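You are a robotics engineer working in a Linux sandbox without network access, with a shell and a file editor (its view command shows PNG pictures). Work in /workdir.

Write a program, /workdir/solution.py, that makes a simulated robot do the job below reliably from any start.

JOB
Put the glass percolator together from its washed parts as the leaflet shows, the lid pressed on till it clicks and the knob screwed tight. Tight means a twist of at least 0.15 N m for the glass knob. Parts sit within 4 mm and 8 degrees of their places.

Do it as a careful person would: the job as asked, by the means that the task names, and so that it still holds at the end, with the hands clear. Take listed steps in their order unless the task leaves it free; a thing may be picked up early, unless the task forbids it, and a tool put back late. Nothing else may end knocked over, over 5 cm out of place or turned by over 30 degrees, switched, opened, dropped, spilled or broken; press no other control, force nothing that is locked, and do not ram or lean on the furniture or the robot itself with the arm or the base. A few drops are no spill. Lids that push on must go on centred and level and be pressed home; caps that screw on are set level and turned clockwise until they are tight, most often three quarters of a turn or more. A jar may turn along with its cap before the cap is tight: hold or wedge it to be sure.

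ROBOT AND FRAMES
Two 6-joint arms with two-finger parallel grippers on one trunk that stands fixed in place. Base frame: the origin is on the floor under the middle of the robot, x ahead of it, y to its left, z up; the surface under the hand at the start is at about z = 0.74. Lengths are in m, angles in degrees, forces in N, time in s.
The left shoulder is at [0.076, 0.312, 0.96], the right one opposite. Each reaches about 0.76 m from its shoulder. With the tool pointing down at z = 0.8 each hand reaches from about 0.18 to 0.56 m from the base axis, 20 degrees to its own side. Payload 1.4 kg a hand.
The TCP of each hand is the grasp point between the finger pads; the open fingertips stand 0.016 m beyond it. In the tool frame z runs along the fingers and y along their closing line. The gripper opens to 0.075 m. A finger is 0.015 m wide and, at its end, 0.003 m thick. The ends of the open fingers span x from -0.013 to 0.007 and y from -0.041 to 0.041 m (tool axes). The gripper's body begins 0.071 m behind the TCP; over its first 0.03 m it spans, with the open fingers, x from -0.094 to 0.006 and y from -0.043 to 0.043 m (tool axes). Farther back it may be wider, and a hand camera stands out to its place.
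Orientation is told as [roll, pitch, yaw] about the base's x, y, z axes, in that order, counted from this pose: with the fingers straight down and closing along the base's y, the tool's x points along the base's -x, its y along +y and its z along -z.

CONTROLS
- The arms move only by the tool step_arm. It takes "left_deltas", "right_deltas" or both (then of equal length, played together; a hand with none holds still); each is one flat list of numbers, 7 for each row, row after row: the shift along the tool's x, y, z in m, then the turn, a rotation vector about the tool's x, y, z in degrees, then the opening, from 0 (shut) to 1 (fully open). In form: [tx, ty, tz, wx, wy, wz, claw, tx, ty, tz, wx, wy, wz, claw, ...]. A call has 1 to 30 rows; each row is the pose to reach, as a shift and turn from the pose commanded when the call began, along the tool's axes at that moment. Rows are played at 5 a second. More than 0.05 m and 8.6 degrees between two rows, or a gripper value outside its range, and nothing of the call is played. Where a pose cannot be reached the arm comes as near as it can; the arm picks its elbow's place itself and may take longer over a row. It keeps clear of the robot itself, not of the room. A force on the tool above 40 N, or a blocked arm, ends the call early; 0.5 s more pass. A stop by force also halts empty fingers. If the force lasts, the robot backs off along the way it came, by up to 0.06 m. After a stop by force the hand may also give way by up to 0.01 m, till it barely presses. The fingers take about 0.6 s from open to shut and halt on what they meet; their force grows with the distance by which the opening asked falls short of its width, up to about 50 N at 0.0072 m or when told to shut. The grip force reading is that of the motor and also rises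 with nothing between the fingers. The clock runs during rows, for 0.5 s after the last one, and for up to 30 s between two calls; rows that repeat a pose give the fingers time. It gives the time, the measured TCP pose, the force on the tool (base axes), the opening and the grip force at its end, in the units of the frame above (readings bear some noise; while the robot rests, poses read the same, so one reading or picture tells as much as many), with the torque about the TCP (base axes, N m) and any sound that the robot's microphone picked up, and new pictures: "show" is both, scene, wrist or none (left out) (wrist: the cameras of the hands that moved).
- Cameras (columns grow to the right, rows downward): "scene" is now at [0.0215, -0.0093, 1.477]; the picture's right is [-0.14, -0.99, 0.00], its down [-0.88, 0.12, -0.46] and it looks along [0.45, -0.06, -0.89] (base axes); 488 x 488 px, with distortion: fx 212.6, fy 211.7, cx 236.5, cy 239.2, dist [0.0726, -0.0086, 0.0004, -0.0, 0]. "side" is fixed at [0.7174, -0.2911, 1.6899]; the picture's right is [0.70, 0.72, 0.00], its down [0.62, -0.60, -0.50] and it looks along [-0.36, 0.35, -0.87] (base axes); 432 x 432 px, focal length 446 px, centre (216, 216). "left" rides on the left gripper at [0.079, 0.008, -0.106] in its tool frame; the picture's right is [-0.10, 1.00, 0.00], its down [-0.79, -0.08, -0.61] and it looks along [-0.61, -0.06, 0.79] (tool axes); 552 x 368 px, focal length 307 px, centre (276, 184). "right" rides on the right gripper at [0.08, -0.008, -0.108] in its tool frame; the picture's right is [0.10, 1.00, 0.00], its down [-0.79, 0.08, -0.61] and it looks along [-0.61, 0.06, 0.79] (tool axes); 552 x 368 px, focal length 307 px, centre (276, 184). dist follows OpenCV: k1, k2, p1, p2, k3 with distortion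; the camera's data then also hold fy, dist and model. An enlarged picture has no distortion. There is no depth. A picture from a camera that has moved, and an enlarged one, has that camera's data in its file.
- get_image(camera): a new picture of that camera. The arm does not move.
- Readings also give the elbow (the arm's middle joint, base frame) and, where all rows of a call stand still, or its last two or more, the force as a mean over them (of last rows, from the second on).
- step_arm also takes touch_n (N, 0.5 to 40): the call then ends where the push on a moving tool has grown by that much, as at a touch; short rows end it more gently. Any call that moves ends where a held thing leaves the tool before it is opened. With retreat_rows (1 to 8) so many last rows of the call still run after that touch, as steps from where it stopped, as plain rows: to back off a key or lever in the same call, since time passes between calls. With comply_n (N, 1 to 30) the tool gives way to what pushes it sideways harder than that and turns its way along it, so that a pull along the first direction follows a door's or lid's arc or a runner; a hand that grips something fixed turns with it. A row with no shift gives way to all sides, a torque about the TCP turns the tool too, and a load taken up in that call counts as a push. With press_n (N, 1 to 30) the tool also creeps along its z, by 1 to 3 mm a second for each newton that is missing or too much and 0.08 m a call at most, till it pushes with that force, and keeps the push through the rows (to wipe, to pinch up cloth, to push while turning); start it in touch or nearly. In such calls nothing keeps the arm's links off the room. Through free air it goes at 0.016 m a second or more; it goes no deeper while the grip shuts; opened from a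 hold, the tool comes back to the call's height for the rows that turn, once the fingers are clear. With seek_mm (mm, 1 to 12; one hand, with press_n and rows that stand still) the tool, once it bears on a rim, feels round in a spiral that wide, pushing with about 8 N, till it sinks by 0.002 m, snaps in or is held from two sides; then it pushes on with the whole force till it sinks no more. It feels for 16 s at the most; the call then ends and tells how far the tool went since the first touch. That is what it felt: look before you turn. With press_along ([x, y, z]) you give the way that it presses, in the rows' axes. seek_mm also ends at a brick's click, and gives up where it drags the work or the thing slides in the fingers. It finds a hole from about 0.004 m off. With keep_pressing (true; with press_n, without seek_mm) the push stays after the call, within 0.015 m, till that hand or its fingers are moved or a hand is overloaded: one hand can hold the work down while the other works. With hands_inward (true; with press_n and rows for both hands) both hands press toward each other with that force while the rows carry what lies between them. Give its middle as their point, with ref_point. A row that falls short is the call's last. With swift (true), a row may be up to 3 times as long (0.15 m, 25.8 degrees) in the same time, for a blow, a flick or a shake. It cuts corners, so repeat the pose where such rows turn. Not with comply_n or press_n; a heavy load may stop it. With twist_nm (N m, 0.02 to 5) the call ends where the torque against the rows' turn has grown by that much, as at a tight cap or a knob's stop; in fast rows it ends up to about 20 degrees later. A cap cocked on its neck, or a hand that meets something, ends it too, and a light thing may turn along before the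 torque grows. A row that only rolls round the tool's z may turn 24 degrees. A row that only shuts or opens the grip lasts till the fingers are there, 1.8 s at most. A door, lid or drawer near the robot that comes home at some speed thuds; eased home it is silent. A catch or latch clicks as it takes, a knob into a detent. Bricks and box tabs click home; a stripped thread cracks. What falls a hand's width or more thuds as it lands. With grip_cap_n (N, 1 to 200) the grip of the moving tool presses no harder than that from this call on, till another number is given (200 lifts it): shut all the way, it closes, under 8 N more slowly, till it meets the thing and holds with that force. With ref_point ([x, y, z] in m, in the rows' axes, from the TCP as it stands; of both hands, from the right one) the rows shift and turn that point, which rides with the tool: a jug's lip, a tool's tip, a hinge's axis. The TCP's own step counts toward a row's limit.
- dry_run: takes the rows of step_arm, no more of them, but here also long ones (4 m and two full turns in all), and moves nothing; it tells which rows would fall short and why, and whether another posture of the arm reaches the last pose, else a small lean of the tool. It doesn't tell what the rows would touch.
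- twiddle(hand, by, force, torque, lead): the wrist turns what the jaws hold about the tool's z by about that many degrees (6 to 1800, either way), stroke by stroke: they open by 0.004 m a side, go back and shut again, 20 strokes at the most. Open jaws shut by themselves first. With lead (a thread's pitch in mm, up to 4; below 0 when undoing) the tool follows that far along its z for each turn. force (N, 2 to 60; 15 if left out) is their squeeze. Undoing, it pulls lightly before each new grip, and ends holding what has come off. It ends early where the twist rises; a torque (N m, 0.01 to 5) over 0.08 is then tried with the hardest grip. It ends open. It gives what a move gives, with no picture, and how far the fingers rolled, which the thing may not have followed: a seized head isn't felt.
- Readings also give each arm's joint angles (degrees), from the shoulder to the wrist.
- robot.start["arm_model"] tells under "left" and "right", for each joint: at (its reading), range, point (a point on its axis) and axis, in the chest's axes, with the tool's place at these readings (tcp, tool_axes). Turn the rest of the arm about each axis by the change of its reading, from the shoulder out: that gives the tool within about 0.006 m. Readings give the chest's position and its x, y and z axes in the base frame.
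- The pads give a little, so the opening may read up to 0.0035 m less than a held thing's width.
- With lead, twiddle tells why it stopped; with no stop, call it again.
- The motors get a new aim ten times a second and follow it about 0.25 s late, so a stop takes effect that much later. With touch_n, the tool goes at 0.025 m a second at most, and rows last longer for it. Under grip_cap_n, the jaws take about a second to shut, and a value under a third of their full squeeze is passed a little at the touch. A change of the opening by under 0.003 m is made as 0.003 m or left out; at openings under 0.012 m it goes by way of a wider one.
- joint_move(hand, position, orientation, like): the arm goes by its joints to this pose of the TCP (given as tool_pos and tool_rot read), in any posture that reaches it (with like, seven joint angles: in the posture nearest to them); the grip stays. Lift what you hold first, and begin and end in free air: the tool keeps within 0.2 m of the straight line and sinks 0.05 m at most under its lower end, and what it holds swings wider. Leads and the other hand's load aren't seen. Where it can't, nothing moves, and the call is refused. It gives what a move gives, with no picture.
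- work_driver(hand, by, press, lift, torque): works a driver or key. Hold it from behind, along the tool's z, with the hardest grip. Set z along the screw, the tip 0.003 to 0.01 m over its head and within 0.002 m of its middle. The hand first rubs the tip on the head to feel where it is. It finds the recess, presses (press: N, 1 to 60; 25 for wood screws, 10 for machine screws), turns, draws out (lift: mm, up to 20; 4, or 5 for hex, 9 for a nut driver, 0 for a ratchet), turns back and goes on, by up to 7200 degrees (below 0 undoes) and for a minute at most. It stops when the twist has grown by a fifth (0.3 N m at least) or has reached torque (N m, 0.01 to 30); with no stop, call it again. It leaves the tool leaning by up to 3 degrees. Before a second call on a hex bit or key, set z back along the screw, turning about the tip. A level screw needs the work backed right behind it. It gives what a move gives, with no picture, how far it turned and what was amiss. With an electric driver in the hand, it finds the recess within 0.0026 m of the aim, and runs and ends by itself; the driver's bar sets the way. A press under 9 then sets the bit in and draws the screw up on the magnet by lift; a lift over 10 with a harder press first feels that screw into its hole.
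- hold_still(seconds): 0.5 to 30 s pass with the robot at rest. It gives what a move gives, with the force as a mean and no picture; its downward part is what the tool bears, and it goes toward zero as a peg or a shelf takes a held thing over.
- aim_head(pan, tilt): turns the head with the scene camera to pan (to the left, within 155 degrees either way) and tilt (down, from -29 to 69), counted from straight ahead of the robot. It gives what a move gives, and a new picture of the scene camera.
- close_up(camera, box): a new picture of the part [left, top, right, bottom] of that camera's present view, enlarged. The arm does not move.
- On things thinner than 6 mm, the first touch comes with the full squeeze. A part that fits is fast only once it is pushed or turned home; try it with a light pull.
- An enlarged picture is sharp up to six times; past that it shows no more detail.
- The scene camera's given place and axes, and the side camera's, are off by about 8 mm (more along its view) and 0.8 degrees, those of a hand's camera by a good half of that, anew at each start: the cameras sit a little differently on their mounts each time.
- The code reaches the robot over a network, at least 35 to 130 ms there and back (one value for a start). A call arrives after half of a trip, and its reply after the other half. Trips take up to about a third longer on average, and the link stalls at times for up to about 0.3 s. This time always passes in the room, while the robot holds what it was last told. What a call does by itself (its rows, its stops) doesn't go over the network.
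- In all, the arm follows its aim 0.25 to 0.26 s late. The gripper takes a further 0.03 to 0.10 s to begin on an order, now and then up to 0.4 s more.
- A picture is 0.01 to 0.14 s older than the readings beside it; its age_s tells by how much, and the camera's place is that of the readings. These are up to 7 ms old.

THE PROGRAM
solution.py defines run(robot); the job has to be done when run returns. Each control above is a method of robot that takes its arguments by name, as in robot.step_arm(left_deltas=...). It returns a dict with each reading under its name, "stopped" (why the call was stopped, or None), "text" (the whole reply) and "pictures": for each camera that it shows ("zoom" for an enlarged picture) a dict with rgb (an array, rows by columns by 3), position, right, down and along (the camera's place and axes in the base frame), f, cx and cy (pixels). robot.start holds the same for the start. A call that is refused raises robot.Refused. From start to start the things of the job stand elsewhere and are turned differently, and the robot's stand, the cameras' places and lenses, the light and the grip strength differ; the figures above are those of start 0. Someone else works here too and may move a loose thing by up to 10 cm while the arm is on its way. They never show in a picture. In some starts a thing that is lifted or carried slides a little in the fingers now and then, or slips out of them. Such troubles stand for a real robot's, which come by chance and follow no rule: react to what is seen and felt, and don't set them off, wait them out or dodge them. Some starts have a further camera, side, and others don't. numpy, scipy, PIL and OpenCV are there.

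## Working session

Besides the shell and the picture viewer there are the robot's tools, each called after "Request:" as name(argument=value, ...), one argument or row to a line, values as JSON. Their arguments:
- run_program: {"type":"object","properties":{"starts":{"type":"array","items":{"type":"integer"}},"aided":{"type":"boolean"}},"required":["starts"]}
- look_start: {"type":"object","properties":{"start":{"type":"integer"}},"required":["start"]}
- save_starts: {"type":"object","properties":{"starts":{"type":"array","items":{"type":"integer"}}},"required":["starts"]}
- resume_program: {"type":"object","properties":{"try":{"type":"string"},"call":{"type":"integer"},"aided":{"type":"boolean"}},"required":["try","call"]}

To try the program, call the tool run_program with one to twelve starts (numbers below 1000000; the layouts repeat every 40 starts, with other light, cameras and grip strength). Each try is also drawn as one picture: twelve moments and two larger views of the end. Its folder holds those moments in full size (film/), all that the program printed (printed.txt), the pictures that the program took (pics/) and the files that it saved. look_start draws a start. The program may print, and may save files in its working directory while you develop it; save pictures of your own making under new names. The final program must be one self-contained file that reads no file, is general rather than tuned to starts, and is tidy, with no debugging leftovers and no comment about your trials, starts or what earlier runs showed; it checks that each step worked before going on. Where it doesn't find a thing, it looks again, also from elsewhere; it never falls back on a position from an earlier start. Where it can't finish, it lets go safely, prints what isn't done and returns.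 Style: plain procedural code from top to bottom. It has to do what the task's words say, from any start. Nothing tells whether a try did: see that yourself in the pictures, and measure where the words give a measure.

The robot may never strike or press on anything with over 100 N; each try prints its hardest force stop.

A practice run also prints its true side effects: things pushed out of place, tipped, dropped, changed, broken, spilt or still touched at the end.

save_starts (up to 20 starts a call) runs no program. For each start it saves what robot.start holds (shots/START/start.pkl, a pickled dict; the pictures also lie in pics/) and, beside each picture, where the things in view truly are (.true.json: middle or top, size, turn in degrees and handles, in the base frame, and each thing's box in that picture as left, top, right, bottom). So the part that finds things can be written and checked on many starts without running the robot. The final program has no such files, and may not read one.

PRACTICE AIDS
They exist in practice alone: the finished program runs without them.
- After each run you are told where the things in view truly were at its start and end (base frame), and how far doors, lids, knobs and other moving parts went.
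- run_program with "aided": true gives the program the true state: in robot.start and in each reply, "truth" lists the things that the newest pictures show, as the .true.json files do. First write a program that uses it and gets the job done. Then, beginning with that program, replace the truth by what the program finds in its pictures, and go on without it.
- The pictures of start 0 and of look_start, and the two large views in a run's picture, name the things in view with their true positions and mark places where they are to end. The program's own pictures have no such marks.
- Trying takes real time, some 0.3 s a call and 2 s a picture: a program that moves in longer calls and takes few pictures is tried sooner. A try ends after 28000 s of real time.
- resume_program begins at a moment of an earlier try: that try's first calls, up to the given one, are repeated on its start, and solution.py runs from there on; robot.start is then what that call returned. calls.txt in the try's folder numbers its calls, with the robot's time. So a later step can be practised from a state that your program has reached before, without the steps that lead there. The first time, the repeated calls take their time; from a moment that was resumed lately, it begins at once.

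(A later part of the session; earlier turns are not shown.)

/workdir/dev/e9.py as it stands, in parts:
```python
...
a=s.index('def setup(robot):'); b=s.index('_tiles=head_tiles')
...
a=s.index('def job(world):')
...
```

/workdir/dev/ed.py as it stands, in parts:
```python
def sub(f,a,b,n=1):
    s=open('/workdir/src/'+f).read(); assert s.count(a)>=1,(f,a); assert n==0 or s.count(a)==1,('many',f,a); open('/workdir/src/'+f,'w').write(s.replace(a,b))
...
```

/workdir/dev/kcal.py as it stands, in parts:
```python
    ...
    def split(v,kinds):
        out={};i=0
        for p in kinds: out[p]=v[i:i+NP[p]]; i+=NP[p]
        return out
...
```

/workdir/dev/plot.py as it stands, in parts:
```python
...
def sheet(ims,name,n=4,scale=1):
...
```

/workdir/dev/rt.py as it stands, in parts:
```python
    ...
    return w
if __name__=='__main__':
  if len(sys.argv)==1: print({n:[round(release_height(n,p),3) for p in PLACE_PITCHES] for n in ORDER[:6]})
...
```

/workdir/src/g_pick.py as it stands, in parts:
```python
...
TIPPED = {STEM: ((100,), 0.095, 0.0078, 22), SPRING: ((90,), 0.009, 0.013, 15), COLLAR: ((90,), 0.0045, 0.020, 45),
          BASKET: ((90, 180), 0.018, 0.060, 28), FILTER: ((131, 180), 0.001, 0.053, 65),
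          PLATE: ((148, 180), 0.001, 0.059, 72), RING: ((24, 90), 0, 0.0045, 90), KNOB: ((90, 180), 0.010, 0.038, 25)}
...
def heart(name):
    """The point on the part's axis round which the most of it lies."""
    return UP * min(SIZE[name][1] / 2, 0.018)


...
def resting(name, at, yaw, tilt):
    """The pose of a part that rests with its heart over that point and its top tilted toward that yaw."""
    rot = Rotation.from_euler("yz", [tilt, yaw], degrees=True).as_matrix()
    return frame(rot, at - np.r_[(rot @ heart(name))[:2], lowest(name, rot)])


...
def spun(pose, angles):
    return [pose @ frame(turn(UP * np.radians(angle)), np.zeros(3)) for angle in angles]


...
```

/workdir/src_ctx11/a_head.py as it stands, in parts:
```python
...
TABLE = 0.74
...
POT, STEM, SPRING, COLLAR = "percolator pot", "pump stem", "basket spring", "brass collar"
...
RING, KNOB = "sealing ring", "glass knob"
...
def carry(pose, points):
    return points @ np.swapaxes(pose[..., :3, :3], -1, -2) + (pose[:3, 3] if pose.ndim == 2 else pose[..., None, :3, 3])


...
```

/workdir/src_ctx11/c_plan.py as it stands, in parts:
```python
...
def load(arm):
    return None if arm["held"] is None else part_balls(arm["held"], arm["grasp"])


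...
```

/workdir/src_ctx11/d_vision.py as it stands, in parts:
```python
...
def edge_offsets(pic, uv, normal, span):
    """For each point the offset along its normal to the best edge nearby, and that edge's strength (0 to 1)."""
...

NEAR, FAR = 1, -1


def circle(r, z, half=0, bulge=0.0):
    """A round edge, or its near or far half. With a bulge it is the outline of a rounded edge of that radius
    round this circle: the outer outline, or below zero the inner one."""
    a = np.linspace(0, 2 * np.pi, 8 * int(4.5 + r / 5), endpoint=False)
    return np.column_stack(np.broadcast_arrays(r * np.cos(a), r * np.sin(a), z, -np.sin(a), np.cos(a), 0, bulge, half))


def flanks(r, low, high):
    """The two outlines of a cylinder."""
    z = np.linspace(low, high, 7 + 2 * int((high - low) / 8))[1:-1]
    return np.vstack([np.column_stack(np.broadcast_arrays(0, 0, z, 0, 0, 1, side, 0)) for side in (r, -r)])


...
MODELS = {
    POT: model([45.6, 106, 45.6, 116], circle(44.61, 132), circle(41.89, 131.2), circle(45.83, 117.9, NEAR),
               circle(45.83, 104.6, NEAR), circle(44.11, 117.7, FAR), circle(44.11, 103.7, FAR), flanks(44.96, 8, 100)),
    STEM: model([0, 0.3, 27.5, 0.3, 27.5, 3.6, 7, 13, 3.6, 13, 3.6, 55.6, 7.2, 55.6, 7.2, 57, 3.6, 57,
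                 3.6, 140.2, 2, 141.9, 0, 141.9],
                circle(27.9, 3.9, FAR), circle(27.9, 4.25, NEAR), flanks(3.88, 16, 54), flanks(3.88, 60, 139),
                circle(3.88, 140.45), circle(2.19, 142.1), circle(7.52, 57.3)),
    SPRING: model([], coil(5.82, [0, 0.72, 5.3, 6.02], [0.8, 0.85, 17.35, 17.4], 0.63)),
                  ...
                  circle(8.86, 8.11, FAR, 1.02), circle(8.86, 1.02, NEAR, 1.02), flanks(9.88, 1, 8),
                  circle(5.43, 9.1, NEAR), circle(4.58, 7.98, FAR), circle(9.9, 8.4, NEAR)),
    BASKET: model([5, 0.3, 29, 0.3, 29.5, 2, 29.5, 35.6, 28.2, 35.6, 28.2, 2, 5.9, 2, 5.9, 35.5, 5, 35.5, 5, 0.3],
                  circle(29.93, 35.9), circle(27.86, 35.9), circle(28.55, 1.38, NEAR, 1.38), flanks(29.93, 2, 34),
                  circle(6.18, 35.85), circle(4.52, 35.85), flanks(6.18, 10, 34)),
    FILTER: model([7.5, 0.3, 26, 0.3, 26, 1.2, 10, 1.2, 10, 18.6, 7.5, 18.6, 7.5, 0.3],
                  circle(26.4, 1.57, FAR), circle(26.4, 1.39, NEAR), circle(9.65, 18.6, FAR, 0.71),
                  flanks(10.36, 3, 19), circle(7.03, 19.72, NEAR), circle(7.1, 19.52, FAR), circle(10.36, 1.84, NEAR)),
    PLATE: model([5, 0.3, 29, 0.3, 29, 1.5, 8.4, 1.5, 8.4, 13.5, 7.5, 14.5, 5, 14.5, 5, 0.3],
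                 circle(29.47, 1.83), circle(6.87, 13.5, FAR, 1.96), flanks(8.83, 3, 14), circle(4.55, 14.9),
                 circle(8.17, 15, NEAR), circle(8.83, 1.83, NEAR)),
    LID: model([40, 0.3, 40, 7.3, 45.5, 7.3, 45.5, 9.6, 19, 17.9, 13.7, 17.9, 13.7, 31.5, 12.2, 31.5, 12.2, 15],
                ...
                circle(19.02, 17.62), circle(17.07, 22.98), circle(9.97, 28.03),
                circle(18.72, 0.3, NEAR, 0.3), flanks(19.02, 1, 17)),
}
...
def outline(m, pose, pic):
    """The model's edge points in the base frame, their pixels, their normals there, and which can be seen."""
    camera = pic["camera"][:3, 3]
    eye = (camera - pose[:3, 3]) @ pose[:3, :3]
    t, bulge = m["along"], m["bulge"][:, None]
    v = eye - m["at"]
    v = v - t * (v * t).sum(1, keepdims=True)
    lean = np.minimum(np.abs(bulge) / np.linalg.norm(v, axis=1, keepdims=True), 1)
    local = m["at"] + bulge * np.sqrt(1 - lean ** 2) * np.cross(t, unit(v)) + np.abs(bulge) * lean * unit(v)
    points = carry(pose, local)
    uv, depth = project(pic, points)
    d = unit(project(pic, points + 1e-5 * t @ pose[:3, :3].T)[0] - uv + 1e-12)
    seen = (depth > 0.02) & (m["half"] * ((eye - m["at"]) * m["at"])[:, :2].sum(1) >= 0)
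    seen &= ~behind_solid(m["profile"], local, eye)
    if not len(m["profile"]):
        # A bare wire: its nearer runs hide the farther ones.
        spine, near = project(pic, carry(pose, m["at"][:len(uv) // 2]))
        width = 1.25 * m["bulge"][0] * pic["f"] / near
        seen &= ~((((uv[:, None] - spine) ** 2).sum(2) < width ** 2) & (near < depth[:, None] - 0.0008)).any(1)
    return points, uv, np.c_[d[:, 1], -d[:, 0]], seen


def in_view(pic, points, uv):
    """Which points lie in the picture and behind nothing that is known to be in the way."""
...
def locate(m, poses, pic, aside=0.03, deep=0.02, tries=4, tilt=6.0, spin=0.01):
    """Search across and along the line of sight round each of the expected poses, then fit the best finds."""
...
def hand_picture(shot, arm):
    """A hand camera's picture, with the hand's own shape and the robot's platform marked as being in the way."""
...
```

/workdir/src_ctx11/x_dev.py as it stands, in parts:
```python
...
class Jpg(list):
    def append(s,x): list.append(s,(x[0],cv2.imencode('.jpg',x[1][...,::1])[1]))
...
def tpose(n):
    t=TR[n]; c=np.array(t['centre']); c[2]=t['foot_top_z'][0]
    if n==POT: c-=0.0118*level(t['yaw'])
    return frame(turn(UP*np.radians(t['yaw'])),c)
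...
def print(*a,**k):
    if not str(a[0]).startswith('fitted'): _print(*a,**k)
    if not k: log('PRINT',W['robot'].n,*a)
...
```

View /workdir/tmp/a.png

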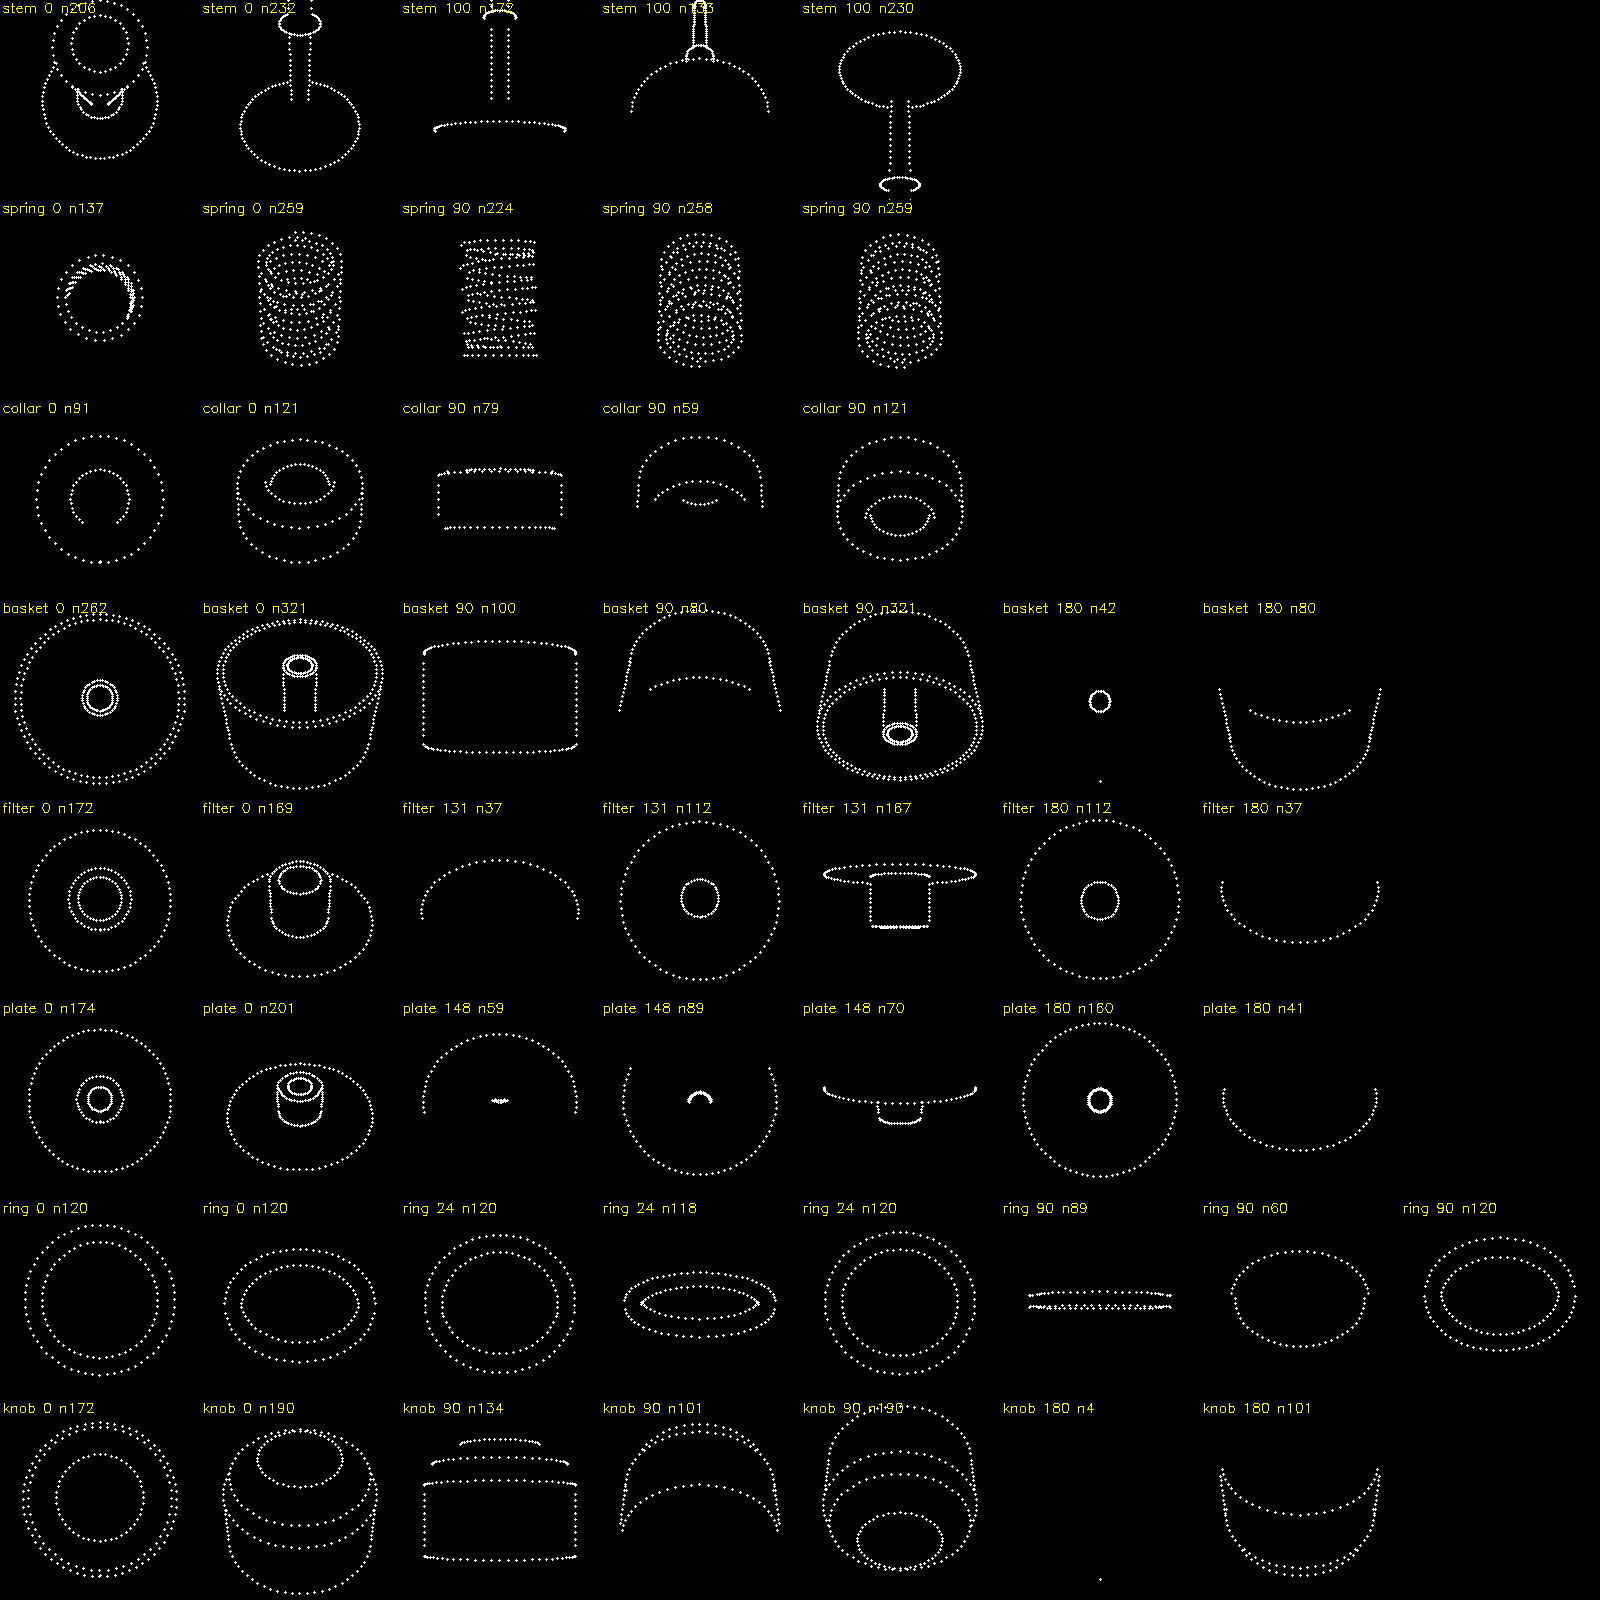

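```bash
cd /workdir; ls runs/064_start126/pics | tail -12; cat runs/064_start126/pics/$(ls runs/064_start126/pics | grep zoom.json | tail -1); echo; grep -n "pick>" runs/064_start126/moves.txt | head -5 | cut -c1-120; grep -c . runs/064_start126/calls.txt; grep close_up runs/064_start126/calls.txt | wc -l; grep -l "tipped" runs/*/log.txt | tr '\n' ' '; cat src/e_eye.py | sed -n 1,140p
```

```text
800_zoom.json
800_zoom.png
801_scene.json
801_scene.png
804_zoom.json
804_zoom.png
805_zoom.json
805_zoom.png
806_right.json
806_right.png
809_scene.json
809_scene.png
{"position": [0.3265, -0.1572, 1.0238], "right": [-0.5774, 0.8162, -0.0215], "down": [0.3991, 0.3052, 0.8646], "along": [0.7123, 0.4906, -0.502], "f": 424.9, "cx": 292.4, "cy": 254.8, "age_s": 0.038}
7:23 l pick>travel>travel>glide n31 aim [11.57 20.98 96.05 45.64 88.7  -0.81] q [11.12 19.37 97.61 44.02 89.59 -0.1 ] tc
8:25 l pick>pick>reach>glide n11 aim [ 11.92  15.48 107.85  12.83  91.45   0.16] q [ 11.32  17.05 106.74  14.55  90.39  
9:26 l pick>pick>reach>glide n5 aim [ 11.58  19.06 109.08  10.92  89.87   0.17] q [ 11.39  17.27 108.95  11.85  90.4   -
10:28 l pick>pick>reach>glide n9 aim [ 10.64  24.16 114.4    0.47  88.99  -0.71] q [ 11.29  22.68 113.33   2.33  90.4   
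11:30 l pick>pick>settle>creep n3 aim [ 11.17  24.68 113.09   0.72  90.4   -0.1 ] q [ 11.19  22.94 113.34   2.12  90.4  
756
298
runs/034_start12/log.txt runs/034_start15/log.txt runs/034_start22/log.txt runs/034_start8/log.txt runs/035_start1/log.txt runs/035_start22/log.txt runs/035_start5/log.txt runs/035_start9/log.txt runs/037_start10/log.txt runs/037_start20/log.txt runs/037_start26/log.txt runs/037_start6/log.txt runs/045_start19/log.txt runs/045_start21/log.txt runs/045_start4/log.txt runs/050_start25/log.txt runs/050_start46/log.txt runs/050_start50/log.txt runs/050_start60/log.txt runs/050_start66/log.txt runs/053_start25/log.txt runs/055_start41/log.txt runs/055_start48/log.txt runs/055_start62/log.txt runs/058_start40/log.txt runs/058_start47/log.txt runs/058_start53/log.txt runs/058_start54/log.txt runs/059_start57/log.txt runs/059_start61/log.txt runs/059_start67/log.txt runs/061_start86/log.txt runs/063_start86/log.txt runs/064_start100/log.txt runs/064_start102/log.txt runs/064_start106/log.txt runs/064_start126/log.txt runs/064_start90/log.txt 

# ---------------------------------------------------------------- seeing with the hands

def snap(arm, points, margin):
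    """An enlarged picture from the hand's camera that takes in these points and so much round them."""
    lens, size, tool = arm["lens"], arm["lens"]["size"], tool_pose(arm)
    uv, depth = project(dict(lens, camera=tool @ arm["mount"]), points)
    pad = margin * lens["f"] / max(depth.min(), 0.05)
    low, high = np.clip(uv.min(0) - pad, 0, size), np.clip(uv.max(0) + pad, 0, size)
    half = size * np.clip(((high - low) / size).max(), 0.17, 0.99) / 2
    middle = np.clip((low + high) / 2, half, size - half)
    reply = arm["robot"].close_up(camera=arm["hand"], box=np.r_[middle - half, middle + half].tolist())
    return hand_picture(reply["pictures"]["zoom"], arm)


def finger_model(gap):
    edges = []
    for corners in both_fingers(FINGER_OUTLINE, gap):
        for a, b in zip(corners, corners[1:]):
            points = np.linspace(a, b, int(np.linalg.norm(b - a) ** 0.7) + 3)[1:-1]
            edges.append(np.c_[points, np.tile(np.r_[unit(b - a), 0, 0], (len(points), 1))])
    return model([0, 0, 0, 0], *edges)


def find_mount(arm):
    """Find where the camera truly sits on the hand from the outlines of the fingers. Gives how well they fit."""
    mounts = []
    for gap in (0.025, 0.06):
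        set_gap(arm, gap)
        fingers, tool = finger_model(arm["opening"]), tool_pose(arm)
        pic = snap(arm, carry(tool, fingers["at"]), 0.01)
        pic["hulls"], pic["free"][:] = (), True
        pose = locate(fingers, [tool], pic, 0.012, 0.01, 8, tilt=0.4)[0]
        pose, score, _ = fit(fingers, pose, [pic], (0.004, 0.004, 0.004, 0.3, 0.3, 0.3), tool, (3, 2, 2))
        mounts.append((score, np.linalg.inv(pose) @ pic["camera"]))
    score, mount = max(mounts, key=lambda x: x[0])
    if score > 0.4:
        arm["mount"] = mount
    return score


def error_effect(arm, q, at):
    """How each of the arm's errors shifts a point that rides with the tool (mm) and tilts it (degrees)."""
    _, axes, points = forward(arm, q)
    effect = jacobian(np.vstack([axes, np.eye(3)[:2]]), np.vstack([points, arm["base"], arm["base"]]), at)
    return np.c_[np.vstack([1000 * effect[:3], np.degrees(effect[3:5])]), np.eye(5, 3)]


def believe(arm, error, doubt):
    rot = turn(np.radians(np.r_[error[6:8], 0]))
    arm["error"], arm["doubt"] = error, doubt
    arm["drift"] = frame(rot, arm["base"] - rot @ arm["base"] + error[8:] / 1000)


def correct(arm, effect, miss, noise):
    """One step of a Kalman filter on the arm's errors. A miss that is far too large is left out."""
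    spread = effect @ arm["doubt"] @ effect.T + noise
    use = np.abs(miss) < 3.5 * np.sqrt(np.diag(spread))
    use[:2] = use[:2].all()
    gain = arm["doubt"] @ effect[use].T @ np.linalg.inv(spread[use][:, use])
    believe(arm, arm["error"] + gain @ miss[use], arm["doubt"] - gain @ effect[use] @ arm["doubt"])


def ready_arm(arm):
    """What is known before the arm has seen anything: it sags, and its hand is turned more than it is shifted."""
    shot = arm["robot"].start["pictures"][arm["hand"]]
    arm["lens"] = {"f": shot["f"], "centre": np.array([shot["cx"], shot["cy"]]),
                   "size": np.array(shot["rgb"].shape[1::-1], float)}
    arm["mount"] = np.linalg.inv(tool_pose(arm)) @ camera_of(shot)
    arm["error"][7] = -1.0
    arm["doubt"] = np.diag(np.square([0.7, 0.3, 0.3, 2.0, 1.3, 2.0, 0.25, 0.5, 25, 25, 15]))
    at = np.r_[arm["base"][:2] * 0.7 + [0.36, 0], 0.8]
    effect = error_effect(arm, inverse(arm, frame(attitude(0, -20), at))[0], at)[:3]
    correct(arm, effect, [0, 0, -3.7] - effect @ arm["error"], np.diag(np.square([16, 16, 4])))
    arm["at first"] = arm["error"], arm["doubt"]


def distrust(arm):
    """A thing is not where the hand looked. It may have been moved, or so may one that the arm has learnt from."""
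    error, doubt = arm["at first"]
    believe(arm, (arm["error"] + error) / 2, doubt)


def unsure(arm, at):
    """How far aside from a known point of the table the hand may truly be."""
    effect = error_effect(arm, joints(arm), at)[:2]
    return 0.012 + 2.3 * np.sqrt(np.linalg.eigvalsh(effect @ arm["doubt"] @ effect.T).max()) / 1000


def learn(arm, seen, cov, known, within=3):
    """Correct the arm's errors by a thing that is known to stand upright there, within so many mm.
    Gives its pose as seen after that."""
    in_tool = np.linalg.inv(tool_pose(arm)) @ seen
    miss = np.r_[1000 * (known - seen[:3, 3]), np.degrees(np.cross(seen[:3, 2], UP)[:2])]
    scale = np.r_[1000, 1000, 1000, np.degrees([1, 1])]
    noise = 4 * cov[:5, :5] * np.outer(scale, scale) + np.diag(np.square([within, within, 0.8, 0.35, 0.35]))
    arm["doubt"] = arm["doubt"] + np.diag(np.square([0, 0, 0, 0.08, 0.08, 0.08, 0, 0, 0.4, 0.4, 0.2]))
    correct(arm, error_effect(arm, joints(arm), seen[:3, 3]), miss, noise)
    return tool_pose(arm) @ in_tool
```

```bash
cd /workdir; grep -H -B1 -A1 "tipped" runs/05[589]*/log.txt runs/064*/log.txt | grep -v "^--" | grep -v 064_start126 | sed 's|runs/||; s|/log.txt||' | cut -c1-150 | head -90; grep -h "picked\|trouble" runs/0[3-6]*/log.txt | grep -v "tilt [0-9] \|tilt 1[0-9] " | awk '{for(i=1;i<=NF;i++) if($i=="tilt") print $3, $(i+1)}' | sort | uniq -c; grep -n "def hand_picture" -A22 src/*.py
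```

```text
055_start41-   look basket spring s0.43 d [-1.44  8.47 -9.05] tilt [-2.09 -1.12]
055_start41:  tipped basket spring s0.43 at [421.6  331.58 730.84] axis [0.05 0.07 1.  ]
055_start41-   look basket spring s0.39 d [-8.22  0.42  7.02] tilt [-0.81 -0.15]
055_start48-   look pump stem s0.27 d [19.84  6.76 24.86] tilt [-2.2   0.67]
055_start48:  tipped pump stem s0.27 at [370.62  -5.91 762.65] axis [-0.05 -0.01  1.  ]
055_start48-PRINT 25 pump stem: the pump stem is not where it was
055_start62-   look basket spring s0.33 d [-12.46  -6.     9.23] tilt [-2.15  1.88]
055_start62:  tipped basket spring s0.47 at [563.89 210.97 747.21] axis [0.79 0.61 0.01]
055_start62-  63 route spring cost=5.96 left=1.0 yaw=37.93 pitch=-46.0 goal=[ 0.37  0.24  0.74 19.08 36.  ]
058_start40-   look brass collar s0.33 d [  1.93 -36.6   37.07] tilt [-0.17 -0.83]
058_start40:  tipped brass collar s0.27 at [323.22 255.02 747.18] axis [-0.93  0.36 -0.13]
058_start40-PRINT 112 brass collar: the brass collar is not where it was
058_start40-   look brass collar s0.18 d [-7.33 16.62 -8.33] tilt [0.58 3.67]
058_start40:  tipped brass collar s0.40 at [343.53 248.69 736.47] axis [-0.82 -0.57 -0.06]
058_start40-PRINT 130 brass collar: the brass collar is not where it was
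058_start40-   look brass collar s0.65 d [-11.13   5.35   0.33] tilt [0.87 0.61]
058_start40:  tipped brass collar s0.63 at [178.5  299.31 739.78] axis [0.01 0.01 1.  ]
058_start40-   look brass collar s0.84 d [-1.06 -2.63 -0.67] tilt [0.3  1.91]
058_start47-   look coffee basket s0.08 d [ -3.24 -11.41  17.58] tilt [-0.72 -0.51]
058_start47:  tipped coffee basket s0.19 at [540.61  -1.48 779.02] axis [-0.66 -0.75  0.  ]
058_start47-PRINT 153 coffee basket: the coffee basket is not where it was
058_start53-   look spreader plate s0.06 d [11.24 16.61 -9.  ] tilt [5.4  0.17]
058_start53:  tipped spreader plate s0.20 at [585.49  89.91 747.2 ] axis [-0.01  0.51 -0.86]
058_start53-PRINT 291 spreader plate: the spreader plate is not where it was
058_start54-   look glass knob s0.10 d [-23.26 -22.96  -5.5 ] tilt [ 2.42 -1.04]
058_start54:  tipped glass knob s0.13 at [ 231.29 -343.72  761.44] axis [ 1.   -0.04 -0.06]
058_start54-PRINT 479 glass knob: the glass knob is not where it was
059_start57-   look glass knob s0.53 d [ 2.62 -4.84  1.65] tilt [-1.07  0.64]
059_start57:  tipped glass knob s0.52 at [ 281.28 -215.34  741.62] axis [-0.01  0.01  1.  ]
059_start57-   look glass knob s0.57 d [-0.01  0.38  0.78] tilt [-0.31  0.42]
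059_start61-   look mesh filter s0.08 d [ -2.21 -10.05  20.16] tilt [-6.7 -3.2]
059_start61:  tipped mesh filter s0.21 at [ 399.8  -374.24  773.27] axis [ 0.38  0.64 -0.66]
059_start61-PRINT 198 mesh filter: the mesh filter is not where it was
059_start67-   look basket spring s0.39 d [-9.09 -1.75  1.24] tilt [ 2.34 -1.33]
059_start67:  tipped basket spring s0.39 at [282.78 231.76 742.13] axis [ 0.01 -0.04  1.  ]
059_start67-   look basket spring s0.43 d [-0.73 -2.24  2.89] tilt [-0.54 -1.72]
064_start100-   look brass collar s0.20 d [33.28  4.36 17.06] tilt [-6.61 -4.81]
064_start100:  tipped brass collar s0.24 at [670.66  61.16 773.42] axis [ 0.98 -0.18 -0.04]
064_start100-PRINT 130 brass collar: the brass collar is not where it was
064_start102-   look basket spring s0.34 d [-7.74 -4.21  7.49] tilt [-0.71  6.26]
064_start102:  tipped basket spring s0.45 at [556.94 224.93 746.15] axis [0.8  0.6  0.01]
064_start102-  64 route spring cost=5.88 left=1.0 yaw=36.69 pitch=-46.0 goal=[ 0.34  0.36  0.74 12.08 36.  ]
064_start102-   look basket spring s0.05 d [ 39.44 -16.14  -3.06] tilt [-1.13  3.8 ]
064_start102:  tipped basket spring s0.55 at [343.87 363.94 744.94] axis [-0.17  0.99  0.02]
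064_start102-  97 route spring cost=3.84 left=1.0 yaw=99.57 pitch=36.0 goal=[  0.43   0.39   0.74  13.66 -46.  ]
064_start102-   look mesh filter s0.07 d [  3.73 -11.08  20.11] tilt [-3.6   1.36]
064_start102:  tipped mesh filter s0.11 at [ 510.72 -295.29  763.46] axis [ 0.12  0.74 -0.66]
064_start102-PRINT 285 mesh filter: the mesh filter is not where it was
064_start106-   look basket spring s0.25 d [-21.31 -12.44 -12.34] tilt [3.01 0.71]
064_start106:  tipped basket spring s0.26 at [499.25 228.89 737.86] axis [-0.74  0.66 -0.11]
064_start106-PRINT 103 basket spring: the basket spring is not where it was
064_start106-   look basket spring s0.11 d [ 10.79 -33.09 -55.12] tilt [-2.72  3.74]
064_start106:  tipped basket spring s0.10 at [353.75 257.9  772.06] axis [ 0.02  1.   -0.  ]
064_start106-PRINT 121 basket spring: the basket spring is not where it was
064_start106-   look basket spring s0.09 d [25.35 17.88 13.72] tilt [ 2.71 -2.37]
064_start106:  tipped basket spring s0.12 at [355.65 198.45 724.34] axis [-1.    0.07 -0.03]
064_start106-PRINT 139 basket spring: the basket spring is not where it was
064_start106-   look basket spring s0.35 d [39.53 55.45 34.32] tilt [-10.67  -4.59]
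064_start106:  tipped basket spring s0.55 at [ 726.55 -313.32  789.64] axis [ 1.    0.07 -0.06]
064_start106-  218 route spring cost=8.97 left=0.0 yaw=4.22 pitch=-46.0 goal=[  0.34  -0.45   0.74 -58.12  36.  ]
064_start106-   look basket spring s0.25 d [ 50.25 -66.91  15.52] tilt [ 8.03 -9.15]
064_start106:  tipped basket spring s0.31 at [505.17 222.05 735.1 ] axis [-0.7   0.71 -0.01]
064_start106-  251 route spring cost=5.7 left=1.0 yaw=314.83 pitch=-46.0 goal=[   0.46    0.09    0.74 -117.66   36.  ]
064_start90-   look coffee basket s0.10 d [ 13.46 -25.03  -8.89] tilt [ 2.12 -0.01]
064_start90:  tipped coffee basket s0.17 at [485.17 148.47 761.85] axis [ 0.68 -0.73  0.02]
064_start90-PRINT 137 coffee basket: the coffee basket is not where it was
     21 basket 90
      2 basket 91
      1 collar 168
      3 collar 180
      4 collar 90
     11 knob 180
     16 ring 180
      3 ring 21
      1 ring 22
      7 ring 23
      2 ring 24
      7 ring 25
      1 ring 28
      8 ring 30
      9 ring 34
      1 ring 35
      1 ring 55
      1 ring 87
      7 ring 90
      1 ring 91
      2 spring 179
      4 spring 180
      1 spring 87
      3 spring 89
     16 spring 90
      3 spring 91
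      2 spring 92
src/d_vision.py:308:def hand_picture(shot, arm):
src/d_vision.py-309-    """A hand camera's picture, with the hand's own shape and the robot's platform marked as being in the way."""
src/d_vision.py-310-    pic = prepare(shot, tool_pose(arm) @ arm["mount"])
src/d_vision.py-311-    bodies = [carry(tool_pose(arm), corners) for corners in hand_bodies(arm["opening"])]
src/d_vision.py-312-    pic["hulls"] = [ConvexHull(corners).equations for corners in bodies + [carry(arm["drift"], box_corners(PLATFORM))]]
src/d_vision.py-313-    hand = np.zeros(pic["free"].shape, np.uint8)
src/d_vision.py-314-    for corners in bodies:
src/d_vision.py-315-        cv2.fillConvexPoly(hand, cv2.convexHull(np.rint(project(pic, corners)[0]).astype(np.int32)), 1)
src/d_vision.py-316-    pic["free"] = cv2.dilate(hand, np.ones((7, 7))) == 0
src/d_vision.py-317-    return pic
```

```bash
cd /workdir; python3 - <<'EOF'
import sys; sys.path.insert(0,'dev')
from ed import *
sub('d_vision.py','NEAR, FAR = 1, -1\n','NEAR, FAR, UNDER = 1, -1, 2\n')
sub('d_vision.py','''    """A round edge, or its near or far half. With a bulge it is the outline of a rounded edge of that radius
    round this circle: the outer outline, or below zero the inner one."""''','''    """A round edge, its near or far half, or one that shows only from under the part. With a bulge it is the outline
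    of a rounded edge of that radius round this circle: the outer outline, or below zero the inner one."""''')
sub('d_vision.py','circle(3.88, 140.45), circle(2.19, 142.1), circle(7.52, 57.3)),','circle(3.88, 140.45), circle(2.19, 142.1), circle(7.52, 57.3), circle(27.9, 0.2, UNDER)),')
sub('d_vision.py','circle(5.43, 9.1, NEAR), circle(4.58, 7.98, FAR), circle(9.9, 8.4, NEAR)),','''circle(5.43, 9.1, NEAR), circle(4.58, 7.98, FAR), circle(9.9, 8.4, NEAR),
                  circle(9.6, 0.25, UNDER), circle(5, 0.1, UNDER)),''')
sub('d_vision.py','circle(6.18, 35.85), circle(4.52, 35.85), flanks(6.18, 10, 34)),','''circle(6.18, 35.85), circle(4.52, 35.85), flanks(6.18, 10, 34),
                  circle(29.5, 0.25, UNDER), circle(4.52, 0, UNDER)),''')
sub('d_vision.py','circle(7.1, 19.52, FAR), circle(10.36, 1.84, NEAR)),','''circle(7.1, 19.52, FAR), circle(10.36, 1.84, NEAR),
                  circle(26.4, 0, UNDER), circle(7.05, 0, UNDER)),''')
sub('d_vision.py','circle(8.17, 15, NEAR), circle(8.83, 1.83, NEAR)),','circle(8.17, 15, NEAR), circle(8.83, 1.83, NEAR), circle(29.47, 0, UNDER), circle(4.55, 0, UNDER)),')
sub('d_vision.py','circle(18.72, 0.3, NEAR, 0.3), flanks(19.02, 1, 17)),','circle(18.72, 0.3, NEAR, 0.3), flanks(19.02, 1, 17), circle(19.0, 0, UNDER), circle(15.6, 0, UNDER)),')
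sub('d_vision.py','''    seen = (depth > 0.02) & (m["half"] * ((eye - m["at"]) * m["at"])[:, :2].sum(1) >= 0)
''','''    facing = np.where(m["half"] == UNDER, -eye[2], m["half"] * ((eye - m["at"]) * m["at"])[:, :2].sum(1))
    seen = (depth > 0.02) & (facing >= 0)
''')
EOF
cd dev; cat > t5.py <<'EOF'
from rt import *
from PIL import Image
import rt
def shot_of(run,n):
    d=json.load(open('/workdir/runs/%s/pics/%03d_zoom.json'%(run,n))); d['rgb']=np.array(Image.open('/workdir/runs/%s/pics/%03d_zoom.png'%(run,n)).convert('RGB')); return d
def moves(run):
    out=[]
    for l in open('/workdir/runs/%s/moves.txt'%run):
        m=re.match(r'(\d+) (\w) (\S+) .* q \[(.*?)\]',l); out.append((int(m[1]),{'l':'left','r':'right'}[m[2]],m[3],np.array(m[4].split(),float)))
    return out
def arm_at(run,n,gap):
    st=sorted((int(re.findall(r'state_(\d+)',f)[0]),f) for f in glob.glob('/workdir/runs/%s/state_*.pkl'%run))
    w,tr,_,_=pickle.load(open([f for k,f in st if k<=n][-1],'rb'))
    mv=[m for m in moves(run) if m[0]<n][-1]; arm=w['arms'][mv[1]]; arm['q']=mv[3]; arm['opening']=gap
    return w,tr,arm
def overlay(m,pose,pic,txt):
    pts,uv,normal,seen=outline(m,pose,pic); seen&=in_view(pic,pts,uv); im=(255*(pic["rgb"]/255.)**0.8).astype(np.uint8)
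    if seen.any():
        off,st=edge_offsets(pic,uv[seen],normal[seen],2)
        for (u,v),o,s in zip(uv[seen],off,st): cv2.circle(im,(int(u*16),int(v*16)),18,(0,255,0) if s>0.4 and abs(o)<1 else (255,0,255),-1,cv2.LINE_AA,4)
    im=np.ascontiguousarray(im[::-1,::-1]); cv2.putText(im,txt,(4,18),0,0.6,(255,255,0),2); return im
def rests(name,pic,at,aside=0.03):
    out=[]
    for tilt in (0,*TIPPED[name][0]):
        yaws=range(0,180 if name==SPRING else 360,5 if name==STEM else 10)
        poses=[resting(name,at,yaw,tilt) for yaw in (yaws if tilt%180 else [0])]
        if name==SPRING: poses=[e for p in poses for e in spun(p,(0,90,180,270))]
        out.append((tilt,locate(MODELS[name],poses,pic,aside,0 if tilt%180 else 0.02,12 if tilt%180 else 4,spin=30 if name==SPRING else 0.01)))
    return out
if __name__=='__main__':
    ims=[]
    for n,rel in ((410,(93.8,-20.8)),(416,(93.8,-20.8)),(441,(95.8,-107.8)),(466,(-154.2,-406.8)),(469,(-154.2,-406.8)),(553,(-119.2,16.2))):
        run='064_start126'; w,tr,arm=arm_at(run,n,0.073); pic=hand_picture(shot_of(run,n),arm); at=np.r_[tpose(tr,POT)[:2,3]+np.array(rel)/1000,TABLE]
        for tilt,r in rests(KNOB,pic,at):
            print(n,tilt,'%.2f'%r[1],1000*(carry(r[0],heart(KNOB))-at),r[0][:3,2]); ims.append(overlay(MODELS[KNOB],r[0],pic,'%d %d %.2f'%(n,tilt,r[1])))
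    sheet(ims,'/workdir/tmp/a.png',3,0.6)
EOF
grep "pick>travel" ../runs/064_start126/moves.txt | tail -8 | cut -c1-50; python3 t5.py
```

```text
346 l pick>travel>travel>glide n30 aim [ 18.64   9
371 r pick>travel>travel>glide n49 aim [55.48 49.1
412 r pick>travel>travel>glide n39 aim [13.18 66.6
415 r pick>travel>travel>glide n9 aim [ 7.93 68.75
440 r pick>travel>travel>glide n20 aim [14.23 53.7
465 r pick>travel>travel>glide n20 aim [-43.31  59
468 r pick>travel>travel>glide n20 aim [-35.09  10
553 r pick>travel>travel>glide n49 aim [ 39.61  25Traceback (most recent call last):
  File "/workdir/dev/t5.py", line 33, in <module>
    run='064_start126'; w,tr,arm=arm_at(run,n,0.073); pic=hand_picture(shot_of(run,n),arm); at=np.r_[tpose(tr,POT)[:2,3]+np.array(rel)/1000,TABLE]
                                                                       ~~~~~~~^^^^^^^
  File "/workdir/dev/t5.py", line 5, in shot_of
    d=json.load(open('/workdir/runs/%s/pics/%03d_zoom.json'%(run,n))); d['rgb']=np.array(Image.open('/workdir/runs/%s/pics/%03d_zoom.png'%(run,n)).convert('RGB')); return d
                ~~~~^^^^^^^^^^^^^^^^^^^^^^^^^^^^^^^^^^^^^^^^^^^^^^^^
FileNotFoundError: [Errno 2] No such file or directory: '/workdir/runs/064_start126/pics/410_zoom.json'
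```

```bash
cd /workdir; ls runs/064_start126/pics | grep json | sed -n '195,260p' | tr '\n' ' '; echo; sed -n '400,420p' runs/064_start126/calls.txt | tr '\n' ';'; grep -c "get_image\|close_up\|aim_head" runs/064_start126/calls.txt; ls runs/064_start126/pics | head -40 | tr '\n' ' '; head -30 runs/064_start126/calls.txt | tr '\n' ';'
```

```text
513_zoom.json 514_zoom.json 516_zoom.json 518_zoom.json 519_zoom.json 523_zoom.json 524_zoom.json 531_zoom.json 532_zoom.json 533_right.json 535_zoom.json 536_zoom.json 537_zoom.json 540_zoom.json 541_zoom.json 542_zoom.json 546_zoom.json 547_zoom.json 548_zoom.json 556_zoom.json 557_zoom.json 558_zoom.json 562_zoom.json 563_zoom.json 564_zoom.json 569_zoom.json 570_zoom.json 571_zoom.json 574_zoom.json 575_zoom.json 576_zoom.json 580_right.json 581_right.json 584_right.json 585_zoom.json 586_zoom.json 588_right.json 591_scene.json 592_zoom.json 593_zoom.json 594_zoom.json 595_zoom.json 596_zoom.json 597_zoom.json 598_zoom.json 599_zoom.json 600_scene.json 603_zoom.json 605_zoom.json 606_zoom.json 609_zoom.json 610_zoom.json 616_zoom.json 617_zoom.json 618_right.json 621_zoom.json 622_zoom.json 623_zoom.json 627_zoom.json 628_zoom.json 629_zoom.json 634_zoom.json 635_zoom.json 636_zoom.json 640_right.json 641_right.json 
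400 560.5 s close_up;401 562.8 s get_image;402 569.5 s step_arm;403 572.0 s step_arm;404 578.7 s step_arm;405 584.6 s step_arm;406 584.7 s close_up;407 584.8 s close_up;408 584.9 s close_up;409 596.7 s step_arm;410 602.7 s step_arm;411 609.4 s step_arm;412 611.8 s step_arm;413 611.9 s close_up;414 612.2 s close_up;415 620.2 s step_arm;416 620.3 s close_up;417 622.4 s step_arm;418 622.5 s close_up;419 624.6 s step_arm;420 625.8 s step_arm;371
000_left.json 000_left.png 000_right.json 000_right.png 000_scene.json 000_scene.png 000_side.json 000_side.png 002_zoom.json 002_zoom.png 004_zoom.json 004_zoom.png 006_zoom.json 006_zoom.png 009_zoom.json 009_zoom.png 015_scene.json 015_scene.png 016_zoom.json 016_zoom.png 017_zoom.json 017_zoom.png 018_zoom.json 018_zoom.png 019_zoom.json 019_zoom.png 020_zoom.json 020_zoom.png 021_zoom.json 021_zoom.png 022_zoom.json 022_zoom.png 023_zoom.json 023_zoom.png 024_scene.json 024_scene.png 028_zoom.json 028_zoom.png 032_zoom.json 032_zoom.png 1 1.6 s step_arm;2 1.7 s close_up;3 3.1 s step_arm;4 3.1 s close_up;5 4.9 s step_arm;6 5.0 s close_up;7 6.6 s step_arm;8 6.7 s close_up;9 13.5 s step_arm;10 14.3 s step_arm;11 19.8 s step_arm;12 20.9 s aim_head;13 21.0 s close_up;14 21.1 s close_up;15 21.2 s close_up;16 21.3 s close_up;17 21.4 s close_up;18 21.5 s close_up;19 21.6 s close_up;20 21.8 s close_up;21 21.9 s get_image;22 36.4 s step_arm;23 37.2 s step_arm;24 37.2 s close_up;25 40.3 s step_arm;26 41.9 s step_arm;27 42.0 s close_up;28 44.6 s step_arm;29 44.7 s close_up;30 46.1 s step_arm;
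```

```bash
cd /workdir/dev; python3 - <<'EOF'
s=open('t5.py').read()
a=s.index('def shot_of'); b=s.index('def moves')
s=s[:a]+'''def shot_of(run,n):
    calls=[int(l.split()[0]) for l in open('/workdir/runs/%s/calls.txt'%run) if 'close_up' in l]
    fs=sorted(glob.glob('/workdir/runs/%s/pics/*_zoom.json'%run),key=lambda f:int(os.path.basename(f).split('_')[0])); assert len(fs)==len(calls),(len(fs),len(calls))
    f=fs[calls.index(n)]; d=json.load(open(f)); d['rgb']=np.array(Image.open(f[:-4]+'png').convert('RGB')); return d
'''+s[b:]
s=s.replace('(410,','(413,').replace('(553,','(554,')
open('t5.py','w').write(s)
EOF
python3 t5.py
```

```text
413 0 0.53 [ 7.46 -6.68 13.13] [0.03 0.02 1.  ]
413 90 0.20 [-21.62 -11.26  17.64] [ 0.49 -0.87  0.04]
413 180 0.48 [ 7.47 -6.34  2.91] [-0.02  0.05 -1.  ]
416 0 0.51 [ 8.08 -6.78  4.97] [ 0.07 -0.03  1.  ]
416 90 0.18 [-23.39 -16.63  14.33] [ 0.98  0.19 -0.03]
416 180 0.47 [ 7.24 -7.22 29.5 ] [ 0.01  0.01 -1.  ]
441 0 0.31 [20.36 -3.5   7.72] [-0.03  0.01  1.  ]
441 90 0.29 [ 5.13 -4.61 16.56] [-0.99 -0.15  0.04]
441 180 0.57 [ 7.11 -4.2  14.48] [ 0.   -0.01 -1.  ]
466 0 0.65 [ 5.47 -5.75  3.61] [-0.01 -0.02  1.  ]
466 90 0.17 [26.37 15.02 17.32] [-0.65 -0.76  0.  ]
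466 180 0.70 [ 4.01 -5.75 15.04] [-0.1   0.02 -1.  ]
469 0 0.32 [ 14.26 -14.13  10.18] [ 0.02 -0.01  1.  ]
469 90 0.20 [ 2.7  -2.83 24.04] [-0.75  0.66 -0.05]
469 180 0.48 [ 8.06 -7.33 13.88] [ 0. -0. -1.]
554 0 0.33 [ 5.32 -3.7  19.65] [ 0.01 -0.02  1.  ]
554 90 0.28 [ 5.25 -3.18 12.27] [-0.15 -0.99 -0.01]
554 180 0.52 [ 5.3  -2.39 11.79] [ 0.   -0.01 -1.  ]
```

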